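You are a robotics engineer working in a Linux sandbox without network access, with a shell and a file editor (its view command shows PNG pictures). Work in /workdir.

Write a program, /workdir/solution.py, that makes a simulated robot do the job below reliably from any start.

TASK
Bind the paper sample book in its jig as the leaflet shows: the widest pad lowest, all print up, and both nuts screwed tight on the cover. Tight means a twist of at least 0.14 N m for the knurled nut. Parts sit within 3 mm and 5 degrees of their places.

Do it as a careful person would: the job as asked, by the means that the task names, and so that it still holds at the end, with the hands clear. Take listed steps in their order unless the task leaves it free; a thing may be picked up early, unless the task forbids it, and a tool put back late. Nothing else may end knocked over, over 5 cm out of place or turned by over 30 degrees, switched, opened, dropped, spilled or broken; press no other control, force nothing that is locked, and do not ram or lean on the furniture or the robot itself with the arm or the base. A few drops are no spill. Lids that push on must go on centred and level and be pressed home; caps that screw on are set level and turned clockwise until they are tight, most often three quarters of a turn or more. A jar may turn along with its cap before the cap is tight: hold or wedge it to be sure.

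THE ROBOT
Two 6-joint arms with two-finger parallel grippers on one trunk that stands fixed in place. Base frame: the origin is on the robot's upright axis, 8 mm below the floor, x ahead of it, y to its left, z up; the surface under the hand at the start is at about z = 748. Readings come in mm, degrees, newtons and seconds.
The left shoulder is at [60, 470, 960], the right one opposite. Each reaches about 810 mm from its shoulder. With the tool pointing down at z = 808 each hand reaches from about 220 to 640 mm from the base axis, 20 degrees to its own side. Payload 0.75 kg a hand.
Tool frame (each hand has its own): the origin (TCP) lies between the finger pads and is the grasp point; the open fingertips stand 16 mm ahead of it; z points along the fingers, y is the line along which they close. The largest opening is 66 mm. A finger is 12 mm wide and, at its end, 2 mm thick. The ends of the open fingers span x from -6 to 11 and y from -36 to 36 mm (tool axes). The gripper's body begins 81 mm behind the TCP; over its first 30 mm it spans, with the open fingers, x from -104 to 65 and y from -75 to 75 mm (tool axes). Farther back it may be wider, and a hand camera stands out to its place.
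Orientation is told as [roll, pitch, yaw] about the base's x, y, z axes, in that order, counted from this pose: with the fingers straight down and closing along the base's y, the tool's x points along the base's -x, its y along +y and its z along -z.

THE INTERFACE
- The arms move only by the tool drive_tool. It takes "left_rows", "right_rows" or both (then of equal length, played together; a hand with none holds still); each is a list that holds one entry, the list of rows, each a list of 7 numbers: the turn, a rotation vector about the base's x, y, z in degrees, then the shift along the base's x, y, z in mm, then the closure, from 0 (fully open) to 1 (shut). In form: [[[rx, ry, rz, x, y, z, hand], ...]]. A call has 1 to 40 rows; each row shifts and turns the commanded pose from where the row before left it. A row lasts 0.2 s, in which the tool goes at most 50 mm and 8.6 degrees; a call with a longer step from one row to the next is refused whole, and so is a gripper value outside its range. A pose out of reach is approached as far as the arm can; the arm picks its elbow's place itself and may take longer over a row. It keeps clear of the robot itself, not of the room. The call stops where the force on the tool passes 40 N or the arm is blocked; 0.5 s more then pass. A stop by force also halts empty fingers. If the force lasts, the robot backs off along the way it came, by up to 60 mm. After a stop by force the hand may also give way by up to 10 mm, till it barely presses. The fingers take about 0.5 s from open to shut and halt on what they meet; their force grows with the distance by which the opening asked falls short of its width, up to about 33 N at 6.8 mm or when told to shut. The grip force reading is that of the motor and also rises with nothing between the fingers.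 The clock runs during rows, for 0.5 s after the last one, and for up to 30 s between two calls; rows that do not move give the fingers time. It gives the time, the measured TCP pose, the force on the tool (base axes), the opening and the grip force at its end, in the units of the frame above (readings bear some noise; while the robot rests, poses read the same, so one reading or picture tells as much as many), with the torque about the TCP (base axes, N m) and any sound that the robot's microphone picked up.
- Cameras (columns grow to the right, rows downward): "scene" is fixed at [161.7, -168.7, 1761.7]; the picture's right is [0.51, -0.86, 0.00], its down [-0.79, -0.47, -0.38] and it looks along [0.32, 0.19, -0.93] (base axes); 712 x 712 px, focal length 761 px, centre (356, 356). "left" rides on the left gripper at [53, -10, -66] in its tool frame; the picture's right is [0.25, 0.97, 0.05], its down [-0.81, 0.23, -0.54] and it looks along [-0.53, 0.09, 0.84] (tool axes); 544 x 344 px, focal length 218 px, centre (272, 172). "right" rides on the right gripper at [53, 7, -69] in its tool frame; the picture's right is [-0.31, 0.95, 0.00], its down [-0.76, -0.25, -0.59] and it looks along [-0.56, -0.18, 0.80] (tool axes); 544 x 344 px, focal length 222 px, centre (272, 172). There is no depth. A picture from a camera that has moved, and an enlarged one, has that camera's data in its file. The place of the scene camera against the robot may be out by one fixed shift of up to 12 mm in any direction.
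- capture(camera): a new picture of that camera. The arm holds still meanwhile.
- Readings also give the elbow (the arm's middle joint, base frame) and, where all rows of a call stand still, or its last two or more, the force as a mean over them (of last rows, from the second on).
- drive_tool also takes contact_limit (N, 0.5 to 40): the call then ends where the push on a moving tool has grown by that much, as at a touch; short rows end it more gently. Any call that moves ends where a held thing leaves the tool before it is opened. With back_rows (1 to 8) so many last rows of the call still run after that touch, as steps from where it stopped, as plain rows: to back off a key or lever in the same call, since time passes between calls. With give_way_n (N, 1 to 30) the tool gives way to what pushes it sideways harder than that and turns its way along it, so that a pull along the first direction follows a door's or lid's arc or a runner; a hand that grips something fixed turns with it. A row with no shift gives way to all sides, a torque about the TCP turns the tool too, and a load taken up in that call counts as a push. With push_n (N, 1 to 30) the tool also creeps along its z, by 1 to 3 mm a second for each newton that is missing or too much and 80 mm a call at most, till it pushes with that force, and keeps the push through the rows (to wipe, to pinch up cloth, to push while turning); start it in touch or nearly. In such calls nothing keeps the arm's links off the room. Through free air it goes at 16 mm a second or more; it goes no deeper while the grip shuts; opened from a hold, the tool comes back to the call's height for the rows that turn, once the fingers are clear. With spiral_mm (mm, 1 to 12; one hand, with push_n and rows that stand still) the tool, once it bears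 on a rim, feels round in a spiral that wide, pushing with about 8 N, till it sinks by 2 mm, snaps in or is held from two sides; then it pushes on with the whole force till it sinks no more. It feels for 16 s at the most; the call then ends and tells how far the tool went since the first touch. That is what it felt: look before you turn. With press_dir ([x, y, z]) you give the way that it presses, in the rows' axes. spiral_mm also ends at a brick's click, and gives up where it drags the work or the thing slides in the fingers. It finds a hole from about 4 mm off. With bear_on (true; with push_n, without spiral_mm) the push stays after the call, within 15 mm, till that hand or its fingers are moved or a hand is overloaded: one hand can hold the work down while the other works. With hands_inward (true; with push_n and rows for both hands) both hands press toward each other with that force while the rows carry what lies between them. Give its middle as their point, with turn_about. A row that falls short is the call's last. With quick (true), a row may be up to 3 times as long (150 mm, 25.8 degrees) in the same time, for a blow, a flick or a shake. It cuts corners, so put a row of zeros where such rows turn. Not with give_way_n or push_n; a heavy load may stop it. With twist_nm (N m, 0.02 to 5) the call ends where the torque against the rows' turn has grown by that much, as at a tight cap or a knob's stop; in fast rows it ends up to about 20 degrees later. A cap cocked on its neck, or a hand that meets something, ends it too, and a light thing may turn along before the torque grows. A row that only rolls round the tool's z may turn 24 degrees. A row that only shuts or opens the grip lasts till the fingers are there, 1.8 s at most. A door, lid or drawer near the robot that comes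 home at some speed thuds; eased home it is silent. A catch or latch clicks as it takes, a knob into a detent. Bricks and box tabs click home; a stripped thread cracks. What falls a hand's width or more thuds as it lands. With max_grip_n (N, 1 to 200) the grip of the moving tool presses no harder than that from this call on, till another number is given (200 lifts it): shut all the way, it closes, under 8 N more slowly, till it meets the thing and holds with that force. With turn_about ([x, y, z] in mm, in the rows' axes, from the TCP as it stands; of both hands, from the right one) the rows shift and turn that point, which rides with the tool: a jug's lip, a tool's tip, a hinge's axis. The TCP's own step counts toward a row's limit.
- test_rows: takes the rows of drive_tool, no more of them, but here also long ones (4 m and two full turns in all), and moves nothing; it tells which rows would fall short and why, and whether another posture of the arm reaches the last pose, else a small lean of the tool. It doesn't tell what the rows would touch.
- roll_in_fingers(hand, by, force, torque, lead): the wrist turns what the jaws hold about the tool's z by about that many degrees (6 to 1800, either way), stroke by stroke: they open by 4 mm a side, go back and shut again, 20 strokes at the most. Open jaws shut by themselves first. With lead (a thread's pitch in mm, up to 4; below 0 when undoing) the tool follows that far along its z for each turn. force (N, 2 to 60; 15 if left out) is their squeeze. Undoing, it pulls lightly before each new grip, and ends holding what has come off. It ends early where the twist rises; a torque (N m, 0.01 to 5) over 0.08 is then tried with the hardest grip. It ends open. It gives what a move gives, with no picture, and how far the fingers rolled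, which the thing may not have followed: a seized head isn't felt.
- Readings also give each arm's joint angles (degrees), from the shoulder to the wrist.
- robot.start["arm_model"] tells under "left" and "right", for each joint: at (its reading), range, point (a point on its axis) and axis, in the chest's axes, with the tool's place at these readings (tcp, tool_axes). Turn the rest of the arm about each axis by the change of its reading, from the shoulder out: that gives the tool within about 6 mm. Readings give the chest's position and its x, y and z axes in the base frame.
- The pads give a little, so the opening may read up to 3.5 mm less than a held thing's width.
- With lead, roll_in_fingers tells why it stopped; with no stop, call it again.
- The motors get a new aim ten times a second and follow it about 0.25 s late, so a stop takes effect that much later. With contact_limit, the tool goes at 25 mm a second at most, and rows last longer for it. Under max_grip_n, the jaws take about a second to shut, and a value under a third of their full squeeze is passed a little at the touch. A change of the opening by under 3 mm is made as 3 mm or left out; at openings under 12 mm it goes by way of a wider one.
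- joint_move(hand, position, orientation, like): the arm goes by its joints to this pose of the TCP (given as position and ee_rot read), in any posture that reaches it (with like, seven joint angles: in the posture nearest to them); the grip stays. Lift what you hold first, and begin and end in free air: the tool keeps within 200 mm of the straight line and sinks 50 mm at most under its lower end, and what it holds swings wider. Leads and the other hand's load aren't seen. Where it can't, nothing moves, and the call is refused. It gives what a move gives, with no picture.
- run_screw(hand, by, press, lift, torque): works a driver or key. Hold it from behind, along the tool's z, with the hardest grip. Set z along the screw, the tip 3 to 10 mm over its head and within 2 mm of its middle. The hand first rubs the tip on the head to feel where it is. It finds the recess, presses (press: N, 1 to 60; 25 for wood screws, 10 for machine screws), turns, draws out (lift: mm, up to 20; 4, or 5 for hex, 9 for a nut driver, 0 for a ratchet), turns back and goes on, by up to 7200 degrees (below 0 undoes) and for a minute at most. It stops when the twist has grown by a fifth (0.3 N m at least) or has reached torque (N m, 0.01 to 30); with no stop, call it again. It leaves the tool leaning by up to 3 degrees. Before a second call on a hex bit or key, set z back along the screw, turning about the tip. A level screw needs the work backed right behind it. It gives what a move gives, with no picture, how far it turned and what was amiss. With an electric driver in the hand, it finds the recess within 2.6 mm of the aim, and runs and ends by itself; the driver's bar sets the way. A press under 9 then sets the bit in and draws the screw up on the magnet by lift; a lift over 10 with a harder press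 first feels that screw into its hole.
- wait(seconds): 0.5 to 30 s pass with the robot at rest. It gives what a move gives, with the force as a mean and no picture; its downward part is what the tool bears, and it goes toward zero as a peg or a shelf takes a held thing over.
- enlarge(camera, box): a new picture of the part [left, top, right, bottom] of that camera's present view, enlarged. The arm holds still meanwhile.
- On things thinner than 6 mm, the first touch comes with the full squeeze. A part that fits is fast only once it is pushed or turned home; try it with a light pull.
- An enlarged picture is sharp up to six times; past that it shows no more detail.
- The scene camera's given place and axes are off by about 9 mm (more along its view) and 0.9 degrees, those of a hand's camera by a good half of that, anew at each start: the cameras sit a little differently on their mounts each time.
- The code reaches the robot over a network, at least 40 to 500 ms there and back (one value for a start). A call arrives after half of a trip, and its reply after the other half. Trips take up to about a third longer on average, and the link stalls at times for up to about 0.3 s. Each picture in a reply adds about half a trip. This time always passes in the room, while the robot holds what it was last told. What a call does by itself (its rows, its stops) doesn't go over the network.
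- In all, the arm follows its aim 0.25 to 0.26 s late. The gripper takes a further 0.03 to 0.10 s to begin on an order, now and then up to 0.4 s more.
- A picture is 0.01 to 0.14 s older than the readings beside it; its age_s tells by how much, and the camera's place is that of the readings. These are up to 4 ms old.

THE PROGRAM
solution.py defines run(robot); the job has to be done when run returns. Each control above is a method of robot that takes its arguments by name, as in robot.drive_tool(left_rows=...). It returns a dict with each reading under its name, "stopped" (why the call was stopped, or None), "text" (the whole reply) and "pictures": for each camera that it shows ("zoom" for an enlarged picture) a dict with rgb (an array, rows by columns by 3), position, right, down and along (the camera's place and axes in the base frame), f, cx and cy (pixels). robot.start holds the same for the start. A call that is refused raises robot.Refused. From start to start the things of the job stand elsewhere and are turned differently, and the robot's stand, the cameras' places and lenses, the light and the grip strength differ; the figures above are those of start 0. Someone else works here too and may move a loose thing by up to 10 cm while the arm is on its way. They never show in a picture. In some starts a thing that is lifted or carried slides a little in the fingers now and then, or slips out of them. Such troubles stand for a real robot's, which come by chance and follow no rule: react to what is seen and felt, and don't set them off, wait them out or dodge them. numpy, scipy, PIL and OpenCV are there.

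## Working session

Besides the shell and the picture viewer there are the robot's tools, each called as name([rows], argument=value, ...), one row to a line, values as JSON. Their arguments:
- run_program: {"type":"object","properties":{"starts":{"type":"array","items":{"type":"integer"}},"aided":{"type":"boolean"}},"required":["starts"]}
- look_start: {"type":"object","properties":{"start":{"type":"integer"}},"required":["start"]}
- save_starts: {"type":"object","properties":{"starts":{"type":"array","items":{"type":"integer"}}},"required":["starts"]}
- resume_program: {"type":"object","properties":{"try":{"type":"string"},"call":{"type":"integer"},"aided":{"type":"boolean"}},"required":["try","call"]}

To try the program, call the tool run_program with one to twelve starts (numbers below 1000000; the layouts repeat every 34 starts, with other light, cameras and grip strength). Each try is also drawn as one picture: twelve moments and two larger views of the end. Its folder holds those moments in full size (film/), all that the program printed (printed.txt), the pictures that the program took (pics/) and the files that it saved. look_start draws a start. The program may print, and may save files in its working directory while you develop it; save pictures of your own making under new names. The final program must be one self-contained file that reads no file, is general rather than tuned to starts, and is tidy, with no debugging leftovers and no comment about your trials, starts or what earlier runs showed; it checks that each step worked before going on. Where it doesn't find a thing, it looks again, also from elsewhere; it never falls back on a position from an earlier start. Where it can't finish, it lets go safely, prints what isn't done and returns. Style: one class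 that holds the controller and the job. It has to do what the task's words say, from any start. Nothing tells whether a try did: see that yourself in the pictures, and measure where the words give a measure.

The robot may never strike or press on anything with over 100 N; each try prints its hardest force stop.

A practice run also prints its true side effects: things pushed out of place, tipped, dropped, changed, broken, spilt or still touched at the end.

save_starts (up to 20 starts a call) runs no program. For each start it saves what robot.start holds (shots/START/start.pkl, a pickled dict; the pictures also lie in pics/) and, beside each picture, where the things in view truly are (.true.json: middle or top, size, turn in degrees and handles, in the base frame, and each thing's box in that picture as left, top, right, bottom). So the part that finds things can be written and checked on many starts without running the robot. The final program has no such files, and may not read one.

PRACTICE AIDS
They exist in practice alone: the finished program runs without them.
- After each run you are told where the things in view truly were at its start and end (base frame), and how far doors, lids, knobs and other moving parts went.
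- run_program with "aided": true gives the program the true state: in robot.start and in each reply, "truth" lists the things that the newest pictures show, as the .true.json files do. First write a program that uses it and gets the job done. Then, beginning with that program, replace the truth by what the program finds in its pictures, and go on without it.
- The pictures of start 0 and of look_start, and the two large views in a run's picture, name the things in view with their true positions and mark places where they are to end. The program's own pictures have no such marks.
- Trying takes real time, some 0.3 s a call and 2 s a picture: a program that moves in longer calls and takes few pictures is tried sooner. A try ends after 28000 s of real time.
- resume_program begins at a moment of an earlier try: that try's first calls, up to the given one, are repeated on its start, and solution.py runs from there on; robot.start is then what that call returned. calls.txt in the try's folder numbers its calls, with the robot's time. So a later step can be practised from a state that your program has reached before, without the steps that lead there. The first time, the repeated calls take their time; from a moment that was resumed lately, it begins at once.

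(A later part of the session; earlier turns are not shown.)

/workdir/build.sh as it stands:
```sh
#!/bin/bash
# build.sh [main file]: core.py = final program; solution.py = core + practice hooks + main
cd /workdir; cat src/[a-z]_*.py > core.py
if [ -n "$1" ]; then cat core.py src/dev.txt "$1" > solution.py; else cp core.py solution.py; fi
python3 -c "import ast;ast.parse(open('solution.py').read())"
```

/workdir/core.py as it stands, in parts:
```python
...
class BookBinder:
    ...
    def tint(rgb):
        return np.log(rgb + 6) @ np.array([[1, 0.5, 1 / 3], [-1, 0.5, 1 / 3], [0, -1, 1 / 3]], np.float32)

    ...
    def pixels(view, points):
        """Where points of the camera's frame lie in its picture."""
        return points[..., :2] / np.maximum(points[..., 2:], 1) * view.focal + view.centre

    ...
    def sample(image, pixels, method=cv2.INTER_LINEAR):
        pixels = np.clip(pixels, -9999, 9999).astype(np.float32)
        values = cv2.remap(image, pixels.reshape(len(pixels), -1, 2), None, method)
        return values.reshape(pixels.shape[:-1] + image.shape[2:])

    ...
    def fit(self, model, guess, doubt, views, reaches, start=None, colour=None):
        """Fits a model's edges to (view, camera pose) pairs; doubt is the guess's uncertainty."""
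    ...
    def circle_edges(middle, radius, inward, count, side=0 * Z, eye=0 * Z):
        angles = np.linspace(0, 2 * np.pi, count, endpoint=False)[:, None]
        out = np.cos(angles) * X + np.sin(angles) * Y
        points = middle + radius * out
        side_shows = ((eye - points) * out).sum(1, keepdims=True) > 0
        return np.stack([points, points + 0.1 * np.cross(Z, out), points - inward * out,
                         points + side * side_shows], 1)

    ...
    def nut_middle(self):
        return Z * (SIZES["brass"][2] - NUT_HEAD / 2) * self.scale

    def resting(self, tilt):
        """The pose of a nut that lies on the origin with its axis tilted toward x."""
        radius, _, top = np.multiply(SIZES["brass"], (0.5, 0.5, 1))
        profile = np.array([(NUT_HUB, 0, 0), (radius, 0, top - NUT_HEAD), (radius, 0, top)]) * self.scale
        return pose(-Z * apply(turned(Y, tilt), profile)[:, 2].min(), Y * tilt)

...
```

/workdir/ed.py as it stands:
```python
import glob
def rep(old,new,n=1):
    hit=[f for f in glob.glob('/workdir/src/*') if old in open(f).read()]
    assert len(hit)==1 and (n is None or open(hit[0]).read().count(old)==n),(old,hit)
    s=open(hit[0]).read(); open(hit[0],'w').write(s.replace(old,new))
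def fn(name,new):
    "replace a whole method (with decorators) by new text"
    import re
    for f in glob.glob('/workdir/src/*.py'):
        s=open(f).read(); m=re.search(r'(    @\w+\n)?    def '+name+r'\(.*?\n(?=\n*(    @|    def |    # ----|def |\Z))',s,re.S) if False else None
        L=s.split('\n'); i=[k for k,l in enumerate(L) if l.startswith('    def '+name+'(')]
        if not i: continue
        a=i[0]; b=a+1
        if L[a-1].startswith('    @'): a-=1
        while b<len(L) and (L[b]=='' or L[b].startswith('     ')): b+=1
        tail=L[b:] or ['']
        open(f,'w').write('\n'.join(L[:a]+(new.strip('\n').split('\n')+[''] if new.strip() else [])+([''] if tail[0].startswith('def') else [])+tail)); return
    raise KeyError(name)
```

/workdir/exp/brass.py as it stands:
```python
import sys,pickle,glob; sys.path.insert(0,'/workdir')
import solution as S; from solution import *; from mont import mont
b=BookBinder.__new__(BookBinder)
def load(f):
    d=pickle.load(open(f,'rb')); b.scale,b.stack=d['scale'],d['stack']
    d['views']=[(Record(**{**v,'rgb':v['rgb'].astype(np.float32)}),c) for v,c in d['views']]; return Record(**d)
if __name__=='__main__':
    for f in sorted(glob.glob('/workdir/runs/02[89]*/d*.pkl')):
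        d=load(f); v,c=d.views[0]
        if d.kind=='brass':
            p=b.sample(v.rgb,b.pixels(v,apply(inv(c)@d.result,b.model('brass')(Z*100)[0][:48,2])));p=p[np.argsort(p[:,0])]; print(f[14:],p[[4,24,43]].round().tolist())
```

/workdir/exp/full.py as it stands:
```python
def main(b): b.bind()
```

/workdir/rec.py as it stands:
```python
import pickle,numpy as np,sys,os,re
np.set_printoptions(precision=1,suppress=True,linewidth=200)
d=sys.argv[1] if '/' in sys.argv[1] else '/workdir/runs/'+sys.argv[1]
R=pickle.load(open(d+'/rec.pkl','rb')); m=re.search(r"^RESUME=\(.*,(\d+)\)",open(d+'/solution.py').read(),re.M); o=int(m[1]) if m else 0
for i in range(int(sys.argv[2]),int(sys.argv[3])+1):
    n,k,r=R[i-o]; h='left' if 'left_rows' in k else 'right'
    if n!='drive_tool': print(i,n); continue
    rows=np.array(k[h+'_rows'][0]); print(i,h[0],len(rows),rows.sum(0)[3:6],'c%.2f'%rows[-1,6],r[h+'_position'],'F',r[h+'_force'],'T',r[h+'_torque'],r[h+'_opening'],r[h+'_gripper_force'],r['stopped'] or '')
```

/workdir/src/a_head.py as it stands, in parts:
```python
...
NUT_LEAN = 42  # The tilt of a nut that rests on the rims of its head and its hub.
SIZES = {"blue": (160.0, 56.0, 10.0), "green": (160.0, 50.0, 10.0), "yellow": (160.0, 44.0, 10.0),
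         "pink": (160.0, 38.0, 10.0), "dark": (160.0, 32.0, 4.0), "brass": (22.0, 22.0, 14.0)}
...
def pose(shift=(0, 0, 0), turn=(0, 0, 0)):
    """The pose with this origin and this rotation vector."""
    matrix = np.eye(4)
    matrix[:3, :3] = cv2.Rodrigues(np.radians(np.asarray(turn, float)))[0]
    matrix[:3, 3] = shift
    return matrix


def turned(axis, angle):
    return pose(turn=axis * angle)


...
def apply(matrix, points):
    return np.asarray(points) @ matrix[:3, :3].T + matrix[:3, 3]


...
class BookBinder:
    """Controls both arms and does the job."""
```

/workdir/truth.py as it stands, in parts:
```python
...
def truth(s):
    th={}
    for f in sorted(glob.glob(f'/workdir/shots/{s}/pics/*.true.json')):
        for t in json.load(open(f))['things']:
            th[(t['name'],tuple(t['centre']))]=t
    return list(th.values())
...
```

View /workdir/pics/a.png

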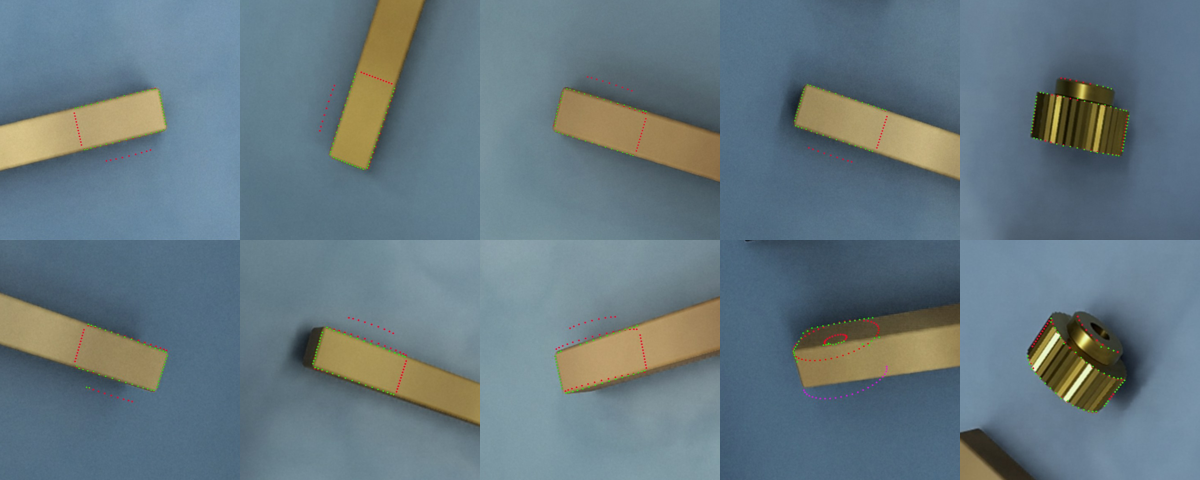

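```bash
cd /workdir && python3 - <<'E'
from ed import *
fn('measure_nut','''
    def measure_nut(self, place, views):
        """Fits a nut that stands near a place, on its hub or its head, or lies there and shows its knurl."""
        def attempt(tilt, yaw):
            rest = self.resting(tilt)
            guess = place @ turned(Z, yaw) @ pose(-X * apply(rest, self.nut_middle())[0]) @ rest
            found = self.fit(self.nut_edges, guess, (8, 8, 8, 20 if tilt % 180 else 1, 1, 0.01), views, (8, 5, 3, 1.5, 1))
            found.share *= tilt % 180 == 0 or max(self.stripes(found.pose, *view) for view in views) > 0.1
            return found

        upright = attempt(0, 0)
        others = [(180, 0), *product((NUT_LEAN, 90), range(0, 360, 20))] if upright.share < 0.85 else []
        return max([upright] + [attempt(*other) for other in others], key=lambda found: found.share)

    def stripes(self, nut, view, camera):
        """How much the lightness changes from step to step around the near side of a nut's head."""
        ring = self.circle_edges(self.nut_middle(), SIZES["brass"][0] * self.scale / 2, 0, 72)[:, 0]
        ring = apply(inv(camera) @ nut, ring)
        lightness = self.tint(self.sample(view.rgb, self.pixels(view, ring)))[:, 2]
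        return np.median(np.abs(lightness - np.roll(lightness, 1))[norm(ring, axis=1).argsort()[:20]])
''')
E
./build.sh exp/full.py; cat > exp/nutst2.py <<'E'
from brass import *
import time
S.LOG[0]=open('/dev/null','w'); BookBinder.fit=S._fit
for f in sorted(glob.glob('/workdir/runs/04[3-9]*/n*.pkl'))+['/workdir/runs/037_start30/d0939_measure.pkl']:
    d=load(f); t=time.time(); r=b.measure_nut(d.guess,d.views)
    print(f[14:],d.truth.get('tilt'),'-> %.0f share %.2f hits %d'%(np.degrees(np.arccos(r.pose[2,2]*.99999)),r.share,r.hits),[round(float(b.stripes(r.pose,*v)),2) for v in d.views])
sh=[]
for f in sorted(glob.glob('/workdir/runs/04[01]*/d*_measure.pkl')+glob.glob('/workdir/runs/037*/d*_measure.pkl')):
    d=load(f); r=b.measure_nut(d.guess,d.views); sh.append(r.share)
    if .45<r.share<.85: print(f[14:],'-> %.0f share %.2f hits %d'%(np.degrees(np.arccos(r.pose[2,2]*.99999)),r.share,r.hits),[round(float(b.stripes(r.pose,*v)),2) for v in d.views])
print(len(sh),np.histogram(sh,np.arange(0,1.01,.1))[0])
E
PYTHONPATH=$PYTHONPATH:exp python3 exp/nutst2.py
```

```text
043_start10/n0142_82.pkl 90 -> 90 share 0.90 hits 126 [0.29, 0.5]
043_start10/n0170_171.pkl 180 -> 179 share 0.98 hits 165 [0.09, 0.04]
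043_start10/n0198_98.pkl 90 -> 90 share 0.96 hits 123 [0.34, 0.52]
043_start10/n0224_42.pkl 0 -> 1 share 0.99 hits 147 [0.05, 0.09]
043_start17/n0144_82.pkl 90 -> 90 share 0.96 hits 129 [0.24, 0.6]
043_start4/n0143_82.pkl 90 -> 90 share 0.84 hits 118 [0.61, 0.66]
043_start42/n0150_82.pkl 90 -> 90 share 0.80 hits 99 [0.38, 0.31]
043_start42/n0178_171.pkl 180 -> 180 share 1.00 hits 168 [0.5, 0.07]
037_start30/d0939_measure.pkl None -> 179 share 0.99 hits 167 [0.12, 0.05]
190 [ 2 87 12  0  0  0  0  0  4 85]
```

run_program(starts=[20,22,23,25,42,30,9,1,33,103,117,131], aided=true)

```text
start 20: the program ran to its end; ended at 3030 s after 1930 calls; force stops 0; side effects: none; picture: runs/044_start20/film.png
truly, at the start (base frame, mm): sample pad middle [468.0, -277.0, 750.0], turned -168.0 degrees; sample pad middle [442.0, 217.0, 760.0], turned 146.0 degrees; sample pad middle [639.0, 238.0, 750.0], turned 161.0 degrees; sample pad middle [404.0, -431.0, 750.0], turned -14.0 degrees; front cover middle [551.0, 66.0, 756.0], turned -90.0 degrees; knurled nut middle [330.0, -32.0, 752.0], turned -24.0 degrees; knurled nut middle [381.0, -28.0, 752.0], turned -54.0 degrees; paper rest middle [372.0, -267.0, 752.0], turned -97.0 degrees; back board middle [452.0, -49.0, 779.0], turned -97.0 degrees; paper rest middle [466.0, 181.0, 752.0], turned -102.0 degrees; leaflet middle [692.0, -129.0, 889.0], turned -96.0 degrees
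truly, at the end (base frame, mm): sample pad middle [452.0, -49.0, 762.0], turned -97.0 degrees; sample pad middle [455.0, -51.0, 771.0], turned -98.0 degrees; sample pad middle [458.0, -51.0, 780.0], turned -98.0 degrees; sample pad middle [460.0, -51.0, 789.0], turned -98.0 degrees; front cover middle [463.0, -51.0, 796.0], turned -97.0 degrees; knurled nut middle [461.0, -103.0, 804.0], turned 144.0 degrees; knurled nut middle [474.0, -1.0, 804.0], turned -72.0 degrees; dinosaur skull middle [352.0, -596.0, 774.0], turned -151.0 degrees; neck frill middle [348.0, -663.0, 789.0], turned -151.0 degrees; horn piece middle [270.0, -642.0, 778.0], turned -151.0 degrees; rocket fin middle [357.0, 631.0, 773.0], turned -111.0 degrees; small leg frame middle [376.0, -712.0, 803.0], turned -151.0 degrees; rocket fin middle [403.0, 614.0, 773.0], turned -111.0 degrees; rocket fin middle [448.0, 596.0, 773.0], turned -111.0 degrees; fin holder middle [425.0, 605.0, 752.0], turned -111.0 degrees; large leg frame middle [403.0, -762.0, 808.0], turned -151.0 degrees
The book is bound and both nuts are tight.

start 22: the program ran to its end; ended at 1834 s after 1087 calls; force stops 0; side effects: sb nut1 on the floor; picture: runs/044_start22/film.png
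truly, at the start (base frame, mm): sample pad middle [564.0, -291.0, 759.0], turned -41.0 degrees; sample pad middle [356.0, 352.0, 760.0], turned 79.0 degrees; sample pad middle [546.0, 277.0, 760.0], turned -104.0 degrees; sample pad middle [331.0, -37.0, 747.0], turned 99.0 degrees; front cover middle [458.0, 302.0, 754.0], turned -88.0 degrees; knurled nut middle [327.0, 151.0, 749.0], turned 125.0 degrees; knurled nut middle [382.0, -59.0, 749.0], turned -41.0 degrees; paper rest middle [526.0, -199.0, 749.0], turned -126.0 degrees; back board middle [454.0, 59.0, 776.0], turned -94.0 degrees; paper rest middle [459.0, 327.0, 749.0], turned -113.0 degrees; dinosaur skull middle [351.0, -513.0, 774.0], turned -113.0 degrees
truly, at the end (base frame, mm): sample pad middle [455.0, 60.0, 758.0], turned -94.0 degrees; sample pad middle [457.0, 60.0, 767.0], turned -94.0 degrees; sample pad middle [460.0, 59.0, 777.0], turned -94.0 degrees; sample pad middle [462.0, 59.0, 786.0], turned -94.0 degrees; front cover middle [465.0, 59.0, 792.0], turned -94.0 degrees; knurled nut middle [474.0, 109.0, 801.0], turned 97.0 degrees; neck frill middle [395.0, -576.0, 792.0], turned -113.0 degrees; dinosaur skull middle [351.0, -513.0, 774.0], turned -113.0 degrees; small leg frame middle [455.0, -601.0, 808.0], turned -113.0 degrees; large leg frame middle [515.0, -627.0, 814.0], turned -113.0 degrees; horn piece middle [291.0, -674.0, 773.0], turned -94.0 degrees; leg holder middle [425.0, -589.0, 751.0], turned -113.0 degrees; rocket fin middle [417.0, 742.0, 769.0], turned -118.0 degrees; paper rest middle [459.0, 327.0, 749.0], turned -113.0 degrees; rocket fin middle [374.0, 764.0, 769.0], turned -118.0 degrees
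Stopped: the nut was not found. Not done: fastening the right nut.

start 23: the program ran to its end; ended at 2426 s after 1399 calls; force stops 0; side effects: none; picture: runs/044_start23/film.png
truly, at the start (base frame, mm): sample pad middle [371.0, -169.0, 752.0], turned 3.0 degrees; sample pad middle [332.0, 324.0, 760.0], turned 126.0 degrees; sample pad middle [353.0, 51.0, 749.0], turned -51.0 degrees; sample pad middle [556.0, -152.0, 749.0], turned -109.0 degrees; front cover middle [412.0, 392.0, 757.0], turned 129.0 degrees; knurled nut middle [319.0, -18.0, 751.0], turned -114.0 degrees; knurled nut middle [585.0, 135.0, 751.0], turned -121.0 degrees; paper rest middle [422.0, 334.0, 750.0], turned -71.0 degrees; back board middle [468.0, 37.0, 778.0], turned -87.0 degrees; paper rest middle [412.0, -195.0, 750.0], turned -91.0 degrees
truly, at the end (base frame, mm): sample pad middle [468.0, 37.0, 760.0], turned -87.0 degrees; sample pad middle [471.0, 37.0, 770.0], turned -87.0 degrees; sample pad middle [474.0, 37.0, 779.0], turned -87.0 degrees; sample pad middle [477.0, 37.0, 788.0], turned -87.0 degrees; front cover middle [479.0, 38.0, 795.0], turned -87.0 degrees; knurled nut middle [487.0, -14.0, 803.0], turned 36.0 degrees; dinosaur skull middle [426.0, -658.0, 776.0], turned -47.0 degrees; small leg frame middle [548.0, -599.0, 809.0], turned -47.0 degrees; neck frill middle [501.0, -643.0, 794.0], turned -47.0 degrees; large leg frame middle [595.0, -554.0, 815.0], turned -47.0 degrees; paper rest middle [422.0, 334.0, 750.0], turned -71.0 degrees; leg holder middle [525.0, -621.0, 753.0], turned -47.0 degrees; horn piece middle [500.0, -736.0, 781.0], turned -47.0 degrees
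The book is bound and both nuts are tight.

start 25: the program ran to its end; ended at 2017 s after 1214 calls; force stops 0; side effects: none; picture: runs/044_start25/film.png
truly, at the start (base frame, mm): sample pad middle [450.0, -162.0, 757.0], turned 8.0 degrees; sample pad middle [472.0, 278.0, 759.0], turned -150.0 degrees; sample pad middle [353.0, 8.0, 747.0], turned -53.0 degrees; sample pad middle [590.0, -309.0, 747.0], turned 134.0 degrees; front cover middle [303.0, 237.0, 744.0], turned -98.0 degrees; knurled nut middle [536.0, -25.0, 749.0], turned 170.0 degrees; knurled nut middle [561.0, 85.0, 749.0], turned 159.0 degrees; paper rest middle [488.0, 252.0, 748.0], turned -116.0 degrees; back board middle [466.0, -23.0, 776.0], turned -92.0 degrees; paper rest middle [407.0, -293.0, 748.0], turned -132.0 degrees; leaflet middle [720.0, -34.0, 867.0], turned -92.0 degrees
truly, at the end (base frame, mm): sample pad middle [466.0, -23.0, 758.0], turned -93.0 degrees; sample pad middle [469.0, -23.0, 768.0], turned -93.0 degrees; sample pad middle [472.0, -23.0, 777.0], turned -93.0 degrees; sample pad middle [475.0, -23.0, 786.0], turned -93.0 degrees; front cover middle [477.0, -23.0, 793.0], turned -93.0 degrees; knurled nut middle [480.0, -75.0, 801.0], turned 112.0 degrees; knurled nut middle [485.0, 28.0, 801.0], turned 52.0 degrees; small leg frame middle [437.0, -648.0, 802.0], turned -75.0 degrees; neck frill middle [379.0, -662.0, 788.0], turned -75.0 degrees; dinosaur skull middle [313.0, -641.0, 771.0], turned -75.0 degrees; large leg frame middle [494.0, -633.0, 807.0], turned -75.0 degrees; rocket fin middle [389.0, 651.0, 770.0], turned -115.0 degrees; rocket fin middle [345.0, 672.0, 770.0], turned -115.0 degrees; rocket fin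 middle [434.0, 630.0, 770.0], turned -115.0 degrees; rocket fin middle [300.0, 694.0, 770.0], turned -115.0 degrees; fin holder middle [367.0, 662.0, 748.0], turned -115.0 degrees
The book is bound and both nuts are tight.

start 42: the program ran to its end; ended at 2593 s after 1655 calls; force stops 0; side effects: none; picture: runs/044_start42/film.png
truly, at the start (base frame, mm): 
truly, at the end (base frame, mm): sample pad middle [478.0, 29.0, 758.0], turned -87.0 degrees; sample pad middle [481.0, 29.0, 767.0], turned -87.0 degrees; sample pad middle [483.0, 30.0, 777.0], turned -87.0 degrees; sample pad middle [486.0, 30.0, 787.0], turned -86.0 degrees; front cover middle [489.0, 30.0, 794.0], turned -86.0 degrees; knurled nut middle [498.0, -24.0, 803.0], turned -16.0 degrees; knurled nut middle [491.0, 84.0, 803.0], turned 6.0 degrees; rocket fin middle [278.0, 695.0, 771.0], turned -80.0 degrees; rocket fin middle [331.0, 704.0, 771.0], turned -80.0 degrees; rocket fin middle [384.0, 714.0, 771.0], turned -80.0 degrees; fin holder middle [305.0, 699.0, 747.0], turned -80.0 degrees; dinosaur skull middle [434.0, -696.0, 768.0], turned -75.0 degrees; neck frill middle [497.0, -716.0, 783.0], turned -75.0 degrees; small leg frame middle [550.0, -701.0, 797.0], turned -75.0 degrees
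The book is bound and both nuts are tight.

start 30: the program ran to its end; ended at 2361 s after 1548 calls; force stops 0; side effects: none; picture: runs/044_start30/film.png
truly, at the start (base frame, mm): sample pad middle [408.0, -199.0, 757.0], turned -147.0 degrees; sample pad middle [438.0, 207.0, 754.0], turned 118.0 degrees; sample pad middle [589.0, 273.0, 747.0], turned -8.0 degrees; sample pad middle [694.0, -337.0, 745.0], turned -27.0 degrees; front cover middle [430.0, -21.0, 742.0], turned 108.0 degrees; knurled nut middle [605.0, -70.0, 746.0], turned 167.0 degrees; knurled nut middle [540.0, -182.0, 746.0], turned -30.0 degrees; paper rest middle [431.0, -272.0, 746.0], turned -105.0 degrees; back board middle [542.0, -24.0, 774.0], turned -96.0 degrees; paper rest middle [515.0, 268.0, 745.0], turned -100.0 degrees
truly, at the end (base frame, mm): sample pad middle [542.0, -24.0, 756.0], turned -96.0 degrees; sample pad middle [544.0, -23.0, 766.0], turned -96.0 degrees; sample pad middle [547.0, -24.0, 775.0], turned -96.0 degrees; sample pad middle [550.0, -24.0, 785.0], turned -96.0 degrees; front cover middle [553.0, -24.0, 792.0], turned -96.0 degrees; knurled nut middle [552.0, -78.0, 800.0], turned -164.0 degrees; knurled nut middle [563.0, 27.0, 800.0], turned -72.0 degrees; dinosaur skull middle [380.0, -587.0, 770.0], turned -99.0 degrees; neck frill middle [434.0, -635.0, 787.0], turned -99.0 degrees; small leg frame middle [495.0, -645.0, 802.0], turned -99.0 degrees; horn piece middle [363.0, -688.0, 775.0], turned -99.0 degrees; large leg frame middle [555.0, -655.0, 807.0], turned -99.0 degrees; leg holder middle [464.0, -640.0, 748.0], turned -99.0 degrees
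The book is bound and both nuts are tight.

start 9: the program ran to its end; ended at 2357 s after 1235 calls; force stops 0; side effects: none; picture: runs/044_start9/film.png
truly, at the start (base frame, mm): sample pad middle [676.0, -300.0, 741.0], turned 126.0 degrees; sample pad middle [542.0, 193.0, 750.0], turned -111.0 degrees; sample pad middle [322.0, 82.0, 741.0], turned 79.0 degrees; sample pad middle [407.0, -144.0, 753.0], turned 82.0 degrees; front cover middle [477.0, 368.0, 749.0], turned 47.0 degrees; knurled nut middle [540.0, -82.0, 742.0], turned 132.0 degrees; knurled nut middle [343.0, -125.0, 742.0], turned -158.0 degrees; back board middle [455.0, 34.0, 770.0], turned -87.0 degrees; paper rest middle [421.0, -214.0, 742.0], turned -72.0 degrees; paper rest middle [460.0, 313.0, 741.0], turned -122.0 degrees; leaflet middle [708.0, 47.0, 869.0], turned -87.0 degrees
truly, at the end (base frame, mm): sample pad middle [455.0, 35.0, 752.0], turned -87.0 degrees; sample pad middle [458.0, 35.0, 762.0], turned -87.0 degrees; sample pad middle [461.0, 35.0, 771.0], turned -87.0 degrees; sample pad middle [463.0, 35.0, 781.0], turned -87.0 degrees; front cover middle [466.0, 36.0, 788.0], turned -87.0 degrees; knurled nut middle [469.0, 89.0, 796.0], turned -130.0 degrees; knurled nut middle [474.0, -17.0, 796.0], turned -172.0 degrees; dinosaur skull middle [396.0, -587.0, 764.0], turned -85.0 degrees; neck frill middle [457.0, -619.0, 780.0], turned -85.0 degrees; small leg frame middle [515.0, -614.0, 794.0], turned -85.0 degrees; horn piece middle [404.0, -683.0, 769.0], turned -85.0 degrees; large leg frame middle [573.0, -609.0, 800.0], turned -85.0 degrees; leg holder middle [486.0, -616.0, 743.0], turned -85.0 degrees; paper rest middle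 [456.0, 315.0, 741.0], turned -124.0 degrees
The book is bound and both nuts are tight.

start 1: the program ran to its end; ended at 1949 s after 1213 calls; force stops 0; side effects: none; picture: runs/044_start1/film.png
truly, at the start (base frame, mm): sample pad middle [332.0, -96.0, 740.0], turned 32.0 degrees; sample pad middle [327.0, 98.0, 748.0], turned 97.0 degrees; sample pad middle [545.0, 198.0, 753.0], turned 77.0 degrees; sample pad middle [519.0, -370.0, 740.0], turned 107.0 degrees; front cover middle [598.0, 215.0, 737.0], turned -91.0 degrees; knurled nut middle [520.0, -120.0, 742.0], turned 36.0 degrees; knurled nut middle [599.0, -284.0, 742.0], turned 79.0 degrees; back board middle [458.0, -42.0, 769.0], turned -92.0 degrees; paper rest middle [447.0, 204.0, 742.0], turned -92.0 degrees; paper rest middle [383.0, -284.0, 741.0], turned -92.0 degrees
truly, at the end (base frame, mm): sample pad middle [458.0, -42.0, 751.0], turned -93.0 degrees; sample pad middle [460.0, -42.0, 761.0], turned -93.0 degrees; sample pad middle [463.0, -42.0, 770.0], turned -93.0 degrees; sample pad middle [466.0, -42.0, 779.0], turned -93.0 degrees; front cover middle [469.0, -42.0, 786.0], turned -92.0 degrees; knurled nut middle [471.0, -94.0, 794.0], turned 23.0 degrees; small leg frame middle [383.0, -733.0, 793.0], turned -93.0 degrees; dinosaur skull middle [272.0, -692.0, 763.0], turned -93.0 degrees; neck frill middle [327.0, -730.0, 779.0], turned -93.0 degrees; large leg frame middle [440.0, -736.0, 798.0], turned -93.0 degrees; leg holder middle [355.0, -731.0, 743.0], turned -93.0 degrees; horn piece middle [268.0, -786.0, 768.0], turned -93.0 degrees; paper rest middle [383.0, -284.0, 741.0], turned -92.0 degrees
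The book is bound and both nuts are tight.

start 33: the program ran to its end; ended at 2099 s after 1323 calls; force stops 0; side effects: none; picture: runs/044_start33/film.png
truly, at the start (base frame, mm): sample pad middle [607.0, -248.0, 766.0], turned -55.0 degrees; sample pad middle [390.0, 125.0, 762.0], turned -10.0 degrees; sample pad middle [638.0, 325.0, 761.0], turned -149.0 degrees; sample pad middle [467.0, -316.0, 754.0], turned -121.0 degrees; front cover middle [595.0, 65.0, 751.0], turned -81.0 degrees; knurled nut middle [363.0, -135.0, 756.0], turned 2.0 degrees; knurled nut middle [341.0, -62.0, 756.0], turned -130.0 degrees; paper rest middle [492.0, 269.0, 756.0], turned -53.0 degrees; back board middle [507.0, -1.0, 783.0], turned -84.0 degrees; paper rest middle [524.0, -250.0, 756.0], turned -39.0 degrees
truly, at the end (base frame, mm): sample pad middle [507.0, -2.0, 765.0], turned -85.0 degrees; sample pad middle [510.0, -1.0, 775.0], turned -84.0 degrees; sample pad middle [512.0, -1.0, 784.0], turned -85.0 degrees; sample pad middle [515.0, -1.0, 793.0], turned -85.0 degrees; front cover middle [518.0, 0.0, 800.0], turned -85.0 degrees; knurled nut middle [528.0, -52.0, 808.0], turned -132.0 degrees; knurled nut middle [518.0, 51.0, 808.0], turned -138.0 degrees; rocket fin middle [381.0, 641.0, 778.0], turned -87.0 degrees; fin holder middle [303.0, 637.0, 756.0], turned -87.0 degrees; horn piece middle [474.0, -692.0, 783.0], turned -133.0 degrees; dinosaur skull middle [539.0, -621.0, 778.0], turned -133.0 degrees; neck frill middle [557.0, -687.0, 794.0], turned -133.0 degrees
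The book is bound and both nuts are tight.

start 103: the program ran to its end; ended at 2269 s after 1286 calls; force stops 0; side effects: none; picture: runs/044_start103/film.png
truly, at the start (base frame, mm): sample pad middle [332.0, -96.0, 740.0], turned 32.0 degrees; sample pad middle [327.0, 98.0, 748.0], turned 97.0 degrees; sample pad middle [545.0, 198.0, 753.0], turned 77.0 degrees; sample pad middle [519.0, -370.0, 740.0], turned 107.0 degrees; front cover middle [598.0, 215.0, 737.0], turned -91.0 degrees; knurled nut middle [520.0, -120.0, 742.0], turned 36.0 degrees; knurled nut middle [599.0, -284.0, 742.0], turned 79.0 degrees; paper rest middle [447.0, 204.0, 742.0], turned -92.0 degrees; back board middle [458.0, -42.0, 769.0], turned -92.0 degrees; paper rest middle [383.0, -284.0, 741.0], turned -92.0 degrees; leaflet middle [722.0, -11.0, 868.0], turned -92.0 degrees
truly, at the end (base frame, mm): sample pad middle [458.0, -42.0, 751.0], turned -93.0 degrees; sample pad middle [461.0, -42.0, 761.0], turned -93.0 degrees; sample pad middle [463.0, -42.0, 770.0], turned -93.0 degrees; sample pad middle [466.0, -42.0, 779.0], turned -92.0 degrees; front cover middle [469.0, -41.0, 786.0], turned -92.0 degrees; knurled nut middle [476.0, 9.0, 794.0], turned 31.0 degrees; knurled nut middle [471.0, -93.0, 794.0], turned 27.0 degrees; small leg frame middle [383.0, -733.0, 793.0], turned -93.0 degrees; dinosaur skull middle [272.0, -692.0, 763.0], turned -93.0 degrees; neck frill middle [327.0, -730.0, 779.0], turned -93.0 degrees; large leg frame middle [440.0, -736.0, 798.0], turned -93.0 degrees; leg holder middle [355.0, -731.0, 743.0], turned -93.0 degrees; horn piece middle [268.0, -786.0, 768.0], turned -93.0 degrees; paper rest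 middle [383.0, -284.0, 741.0], turned -92.0 degrees
The book is bound and both nuts are tight.

start 117: the program ran to its end; ended at 2097 s after 1218 calls; force stops 0; side effects: none; picture: runs/044_start117/film.png
truly, at the start (base frame, mm): sample pad middle [378.0, 60.0, 752.0], turned -79.0 degrees; sample pad middle [419.0, 396.0, 764.0], turned 49.0 degrees; sample pad middle [376.0, 227.0, 759.0], turned -10.0 degrees; sample pad middle [585.0, -26.0, 752.0], turned 93.0 degrees; front cover middle [563.0, 320.0, 758.0], turned 121.0 degrees; knurled nut middle [612.0, -200.0, 754.0], turned 48.0 degrees; knurled nut middle [580.0, -264.0, 754.0], turned 3.0 degrees; paper rest middle [440.0, 336.0, 753.0], turned -80.0 degrees; back board middle [489.0, 77.0, 783.0], turned -89.0 degrees; paper rest middle [440.0, -220.0, 754.0], turned -138.0 degrees; leaflet middle [743.0, 80.0, 890.0], turned -89.0 degrees
truly, at the end (base frame, mm): sample pad middle [489.0, 78.0, 764.0], turned -90.0 degrees; sample pad middle [492.0, 77.0, 774.0], turned -90.0 degrees; sample pad middle [495.0, 78.0, 784.0], turned -90.0 degrees; sample pad middle [498.0, 77.0, 794.0], turned -90.0 degrees; front cover middle [501.0, 77.0, 801.0], turned -90.0 degrees; knurled nut middle [506.0, 132.0, 810.0], turned 166.0 degrees; knurled nut middle [506.0, 23.0, 810.0], turned 53.0 degrees; horn piece middle [415.0, -588.0, 782.0], turned -108.0 degrees; dinosaur skull middle [446.0, -493.0, 777.0], turned -108.0 degrees; neck frill middle [491.0, -548.0, 793.0], turned -108.0 degrees; rocket fin middle [311.0, 696.0, 776.0], turned -64.0 degrees; small leg frame middle [548.0, -567.0, 808.0], turned -108.0 degrees; rocket fin middle [358.0, 719.0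, 776.0], turned -64.0 degrees; paper rest middle [440.0, 337.0, 753.0], turned -80.0 degrees; leg holder middle [520.0, -557.0, 755.0], turned -108.0 degrees; rocket fin middle [405.0, 742.0, 776.0], turned -64.0 degrees
The book is bound and both nuts are tight.

start 131: the program ran to its end; ended at 2412 s after 1375 calls; force stops 0; side effects: none; picture: runs/044_start131/film.png
truly, at the start (base frame, mm): sample pad middle [478.0, -275.0, 764.0], turned -66.0 degrees; sample pad middle [377.0, 312.0, 764.0], turned -103.0 degrees; sample pad middle [578.0, 159.0, 765.0], turned -112.0 degrees; sample pad middle [341.0, -63.0, 752.0], turned -12.0 degrees; front cover middle [482.0, 224.0, 762.0], turned -89.0 degrees; knurled nut middle [581.0, -171.0, 754.0], turned 19.0 degrees; knurled nut middle [525.0, -157.0, 754.0], turned 58.0 degrees; small leg frame middle [454.0, -642.0, 807.0], turned -141.0 degrees; large leg frame middle [491.0, -688.0, 813.0], turned -141.0 degrees; horn piece middle [332.0, -588.0, 782.0], turned -141.0 degrees; neck frill middle [417.0, -596.0, 793.0], turned -141.0 degrees; leg holder middle [435.0, -619.0, 755.0], turned -141.0 degrees; dinosaur skull middle [409.0, -526.0, 777.0], turned -141.0 degrees; back board middle [492.0, -7.0, 783.0], turned -93.0 degrees; paper rest middle [473.0, 246.0, 754.0], turned -100.0 degrees
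truly, at the end (base frame, mm): sample pad middle [492.0, -7.0, 764.0], turned -93.0 degrees; sample pad middle [495.0, -7.0, 774.0], turned -93.0 degrees; sample pad middle [498.0, -7.0, 784.0], turned -93.0 degrees; sample pad middle [501.0, -7.0, 794.0], turned -93.0 degrees; front cover middle [503.0, -7.0, 801.0], turned -93.0 degrees; knurled nut middle [506.0, -62.0, 810.0], turned -87.0 degrees; knurled nut middle [512.0, 47.0, 810.0], turned -162.0 degrees; horn piece middle [332.0, -588.0, 782.0], turned -141.0 degrees; neck frill middle [417.0, -596.0, 793.0], turned -141.0 degrees; dinosaur skull middle [409.0, -526.0, 777.0], turned -141.0 degrees; small leg frame middle [454.0, -642.0, 807.0], turned -141.0 degrees; rocket fin middle [361.0, 631.0, 774.0], turned -126.0 degrees; rocket fin middle [322.0, 659.0, 774.0], turned -126.0 degrees; rocket fin middle [283.0, 688.0, 774.0], turned -126.0 degrees; large leg frame middle [491.0, -688.0, 813.0], turned -141.0 degrees; fin holder middle [302.0, 673.0, 753.0], turned -126.0 degrees
The book is bound and both nuts are tight.
```

```bash
cd /workdir && cp -r src src_044 && python3 summ.py 044
```

```text
1 | br r10 ASIDE@105 | bl r10 e15 s21 | gr l25 MISS@192 | gr r0 e15 s14 | ye l25 e16 s13 | pi r15 e20 s4 | da l30 e17 s14 | br r22 e30 t25/0 pk23 OK | br r15 e31 t10/0 pk27 OK [1213 1949s] e
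9 | bl l-35 DRAWN@105 | bl r20 e18 s19 | gr l-35 DRAWN@198 | gr l15 e16 s19 | ye l15 MISS@268 | ye l10 e16 s10 | pi r20 e16 s9 | da l20 e17 s3 e21 s5 | br r32 e30 t10/0 pk26 OK | br r18 e42 t22/0 pk23 OK [1235 2357s] e
20 | bl r10 e16 s0 e12 s25 | gr l15* | gr l25 e16 s15 | ye l-15* !!271 MISS@274 | ye l-15* | ye l30 e15 s14 | pi r15 e18 s0 e13 s46 | da l35 e18 s9 | br r20 !!538 MISS@541 | br r20 e27 t53/0 pk20 OK | br r12 e30 t12/0 pk21 OK [1930 3030s] e
22 | bl r20* | bl r25 !!135 e5 LOST@138 NOSEAT@147 SURVEY@221 | bl r30 e15 s26 | gr l15 e17 s16 | ye l15 e17 s20 | pi l0 e19 s10 | da l15 e17 s4 | br l12 e27 t10/0 pk20 OK | br r22 !!848 e1 LOST@848 !!849 NOSEAT@857 SURVEY@940 SURVEY@1023 [1087 1834s] e
23 | bl r25 e15 s20 | gr l15 e14 s38 | ye l-10 e16 s40 | pi r30 e15 s17 | da l25 e21 s10 | br l20 e29 t10/0 pk20 OK | br r20 e29 t34/0 pk20 OK [1399 2426s] e
25 | br r25 ASIDE@102 | bl r20 e17 s0 e16 s18 | gr l25 e15 s25 | ye r15 e17 s0 e12 s12 | pi r20 MISS@355 | pi r20 e20 s20 | da l30 e18 s27 | br l22 e30 t20/0 pk25 OK | br r15 e28 t9/0 pk25 OK [1214 2017s] e
30 | br r40 ASIDE@103 | bl r0* | bl r30 MISS@154 | bl r30 e14 s26 | gr l5* !!241 MISS@244 | gr l5* | gr r30 e16 s15 | ye l0* !!351 | ye l0* | ye r30 e14 s12 | pi r25* | pi r30 !!486 MISS@489 | pi r30 e16 s19 | da r15* | da r30 e18 s8 | br r38 e28 t27/0 pk28 OK | br r20 e29 t19/0 pk26 OK [1548 2361s] e
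33 | bl r25* | bl r30 e17 s19 | gr l20 e16 s15 | ye l0* | ye l25 e16 s27 | pi r30 e19 s14 | da l30 !!427 e5 LOST@430 NOSEAT@439 | da l30 MISS@463 | da l30 e16 s4 | br l20 e59 t18/0 pk23 OK | br r22 e29 t20/0 pk22 OK [1323 2099s] e
42 | br l30 ASIDE@107 | bl r10* | bl r25 e15 s21 | gr l15 e15 s30 | ye l10 e20 s11 | pi l15 MISS@354 | pi l15 e16 s10 | da l15 e19 s11 | br l15 e30 t15/0 pk21 OK | br r22 e27 t40/0 pk20 OK [1655 2593s] e
103 | br r10 ASIDE@102 | bl r10 e18 s18 | gr l25 e16 s16 | ye l5* | ye r15 e15 s13 | pi r15 e16 s16 | da l30 e15 s6 | br r22 e32 t26/0 pk24 OK | br r15 e45 t10/0 pk25 OK [1286 2269s] e
117 | bl l15 e15 s19 | gr l15 e18 s0 e11 s32 | ye l15 e16 s11 | pi l-35 DRAWN@311 | pi l30* | pi l15 e15 s8 | da l15 e14 s0 e14 s4 | br r20* | br l15 e29 t9/0 pk26 OK | br r28 e28 t25/0 pk27 OK [1218 2097s] e
131 | bl r30 e18 s0 e17 s0 e11 s25 | gr l35 e14 s23 | ye l-35 DRAWN@270 | ye l25 e17 s13 | pi r25 e17 s0 e12 s10 | da l30 e16 s9 | br r32 e28 t23/0 pk23 OK | br r20 e28 t22/0 pk21 OK [1375 2412s] e
```

```bash
cd /workdir && grep -n -E "^\[(83[0-9]|84[0-9]|85[0-9]) |!! (84|13)" runs/044_start22/log.txt | cut -c1-260; python3 rec.py 044_start22 836 850; grep -h '!!' runs/044_*/log.txt | cut -c1-220
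```

```text
37:   !! 135 drive_tool stopped in row 10 (right hand): the held thing left the tool; the commanded pose is now the measured one []
458:[834 1326s]   fit 275 attempt share 0.97 hits 149 moved [-0.64 -1.14  0.58  0.46  0.18 -0.  ]
459:[834 1326s] NUT (array([379.38, -59.2 , 748.58]), 'tilt 1') [([474.0, 109.0, 801.0], 0), ([382.0, -59.0, 749.0], 0)]
460:[834 1326s] PLAN brass [379.36 -59.14 742.07   0.46   0.18  -0.  ] right lean 22 e 0 flip 0 cost 0.20 direct
461:[837 1332s]   fit 276 grip share 0.96 hits 77 moved [-0.3   0.01 -0.85  0.13  0.11 -0.  ]
462:[839 1334s]   fit 277 grip share 0.99 hits 79 moved [-0.26 -0.18  0.21 -0.01  0.4  -0.  ]
463:[847 1343s]   fit 278 measure_held share 0.97 hits 78 moved [ 0.27  0.47  0.36  0.06  0.65 -0.  ]
464:[847 1343s]   fit 279 measure_held share 0.97 hits 78 moved [ 0.27  0.47  0.37  0.06  0.65 -0.  ]
465:[847 1343s] PICK brass True 19.1 [ 0.6   0.47  1.93  0.    0.37 -0.19]
466:   !! 848 drive_tool stopped in row 12 (right hand): the held thing left the tool; the commanded pose is now the measured one []
467:[848 1347s] ENGAGED False
468:   !! 849 drive_tool None ['heard: thud']
469:[857 1358s]   fit 282 check_seat share 0.15 hits 23 moved [ 0.76 -0.25 -0.17  2.   -3.27  0.  ]
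470:[857 1358s] SEAT brass None
836 r 4 [ 1.4  3.3 20.7] c0.00 [386.5, -66.3, 812.6] F [7.5, 5.8, -2.6] T [-0.12, 0.1, 0.07] 64.2 0.1 
837 enlarge
838 r 5 [ -3.6  -4.5 -49.6] c0.51 [385.3, -67.4, 785.7] F [2.3, 2.5, 3.2] T [-0.09, 0.14, 0.09] 32.2 0.1 
839 enlarge
840 r 3 [-0.   0.4 -5. ] c0.51 [382.9, -69.7, 776.6] F [-5.0, -5.9, 2.8] T [0.04, -0.03, -0.04] 32.2 0.0 
841 r 3 [ 1.6  1.6 -5. ] c0.51 [383.2, -69.4, 770.1] F [-5.9, -5.2, 1.3] T [-0.09, 0.13, 0.12] 32.2 0.0 
842 r 3 [ 1.4  1.4 -5. ] c0.51 [386.4, -67.5, 767.1] F [-1.7, -3.1, 2.8] T [-0.12, 0.12, 0.08] 32.2 0.1 
843 r 3 [-0.7  0.2 -5. ] c0.51 [383.9, -68.1, 761.0] F [-4.5, -5.1, 1.3] T [-0.05, 0.06, -0.01] 32.2 0.1 
844 r 3 [-1.  -1.8  1.4] c0.51 [383.9, -68.1, 761.0] F [0.0, -0.4, 1.4] T [0.03, 0.01, -0.04] 32.2 0.1 
845 r 2 [0. 0. 0.] c1.00 [384.0, -68.3, 761.0] F [0.2, 0.1, 1.2] T [0.04, 0.07, -0.02] 19.1 24.1 
846 r 6 [ 4.4  2.4 58.7] c1.00 [382.8, -67.5, 799.8] F [-0.5, -1.1, -4.4] T [0.11, -0.13, -0.06] 19.1 23.8 
847 enlarge
848 r 16 [76.3 87.8 35.7] c1.00 [455.8, 9.9, 840.9] F [-1.0, -1.9, 0.5] T [0.1, -0.11, 0.0] 0.0 18.5 stopped in row 12 (right hand): the held thing left the tool; the commanded pose is now the measured one
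849 r 3 [1.1 0.6 4.2] c1.00 [455.6, 10.0, 840.9] F [-3.6, -3.8, -0.6] T [0.04, -0.1, -0.02] 0.0 18.3 
850 r 2 [0. 0. 0.] c0.51 [455.4, 10.3, 841.0] F [-2.9, -3.8, -1.1] T [0.06, -0.06, -0.04] 32.0 0.0 
   !! 271 drive_tool stopped in row 7 (left hand): the held thing left the tool; the commanded pose is now the measured one []
   !! 538 drive_tool stopped in row 6 (right hand): the held thing left the tool; the commanded pose is now the measured one []
   !! 135 drive_tool stopped in row 10 (right hand): the held thing left the tool; the commanded pose is now the measured one []
   !! 848 drive_tool stopped in row 12 (right hand): the held thing left the tool; the commanded pose is now the measured one []
   !! 849 drive_tool None ['heard: thud']
   !! 241 drive_tool stopped in row 7 (left hand): the held thing left the tool; the commanded pose is now the measured one []
   !! 351 drive_tool stopped in row 7 (left hand): the held thing left the tool; the commanded pose is now the measured one []
   !! 486 drive_tool stopped in row 7 (right hand): the held thing left the tool; the commanded pose is now the measured one []
   !! 427 drive_tool stopped in row 7 (left hand): the held thing left the tool; the commanded pose is now the measured one []
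```

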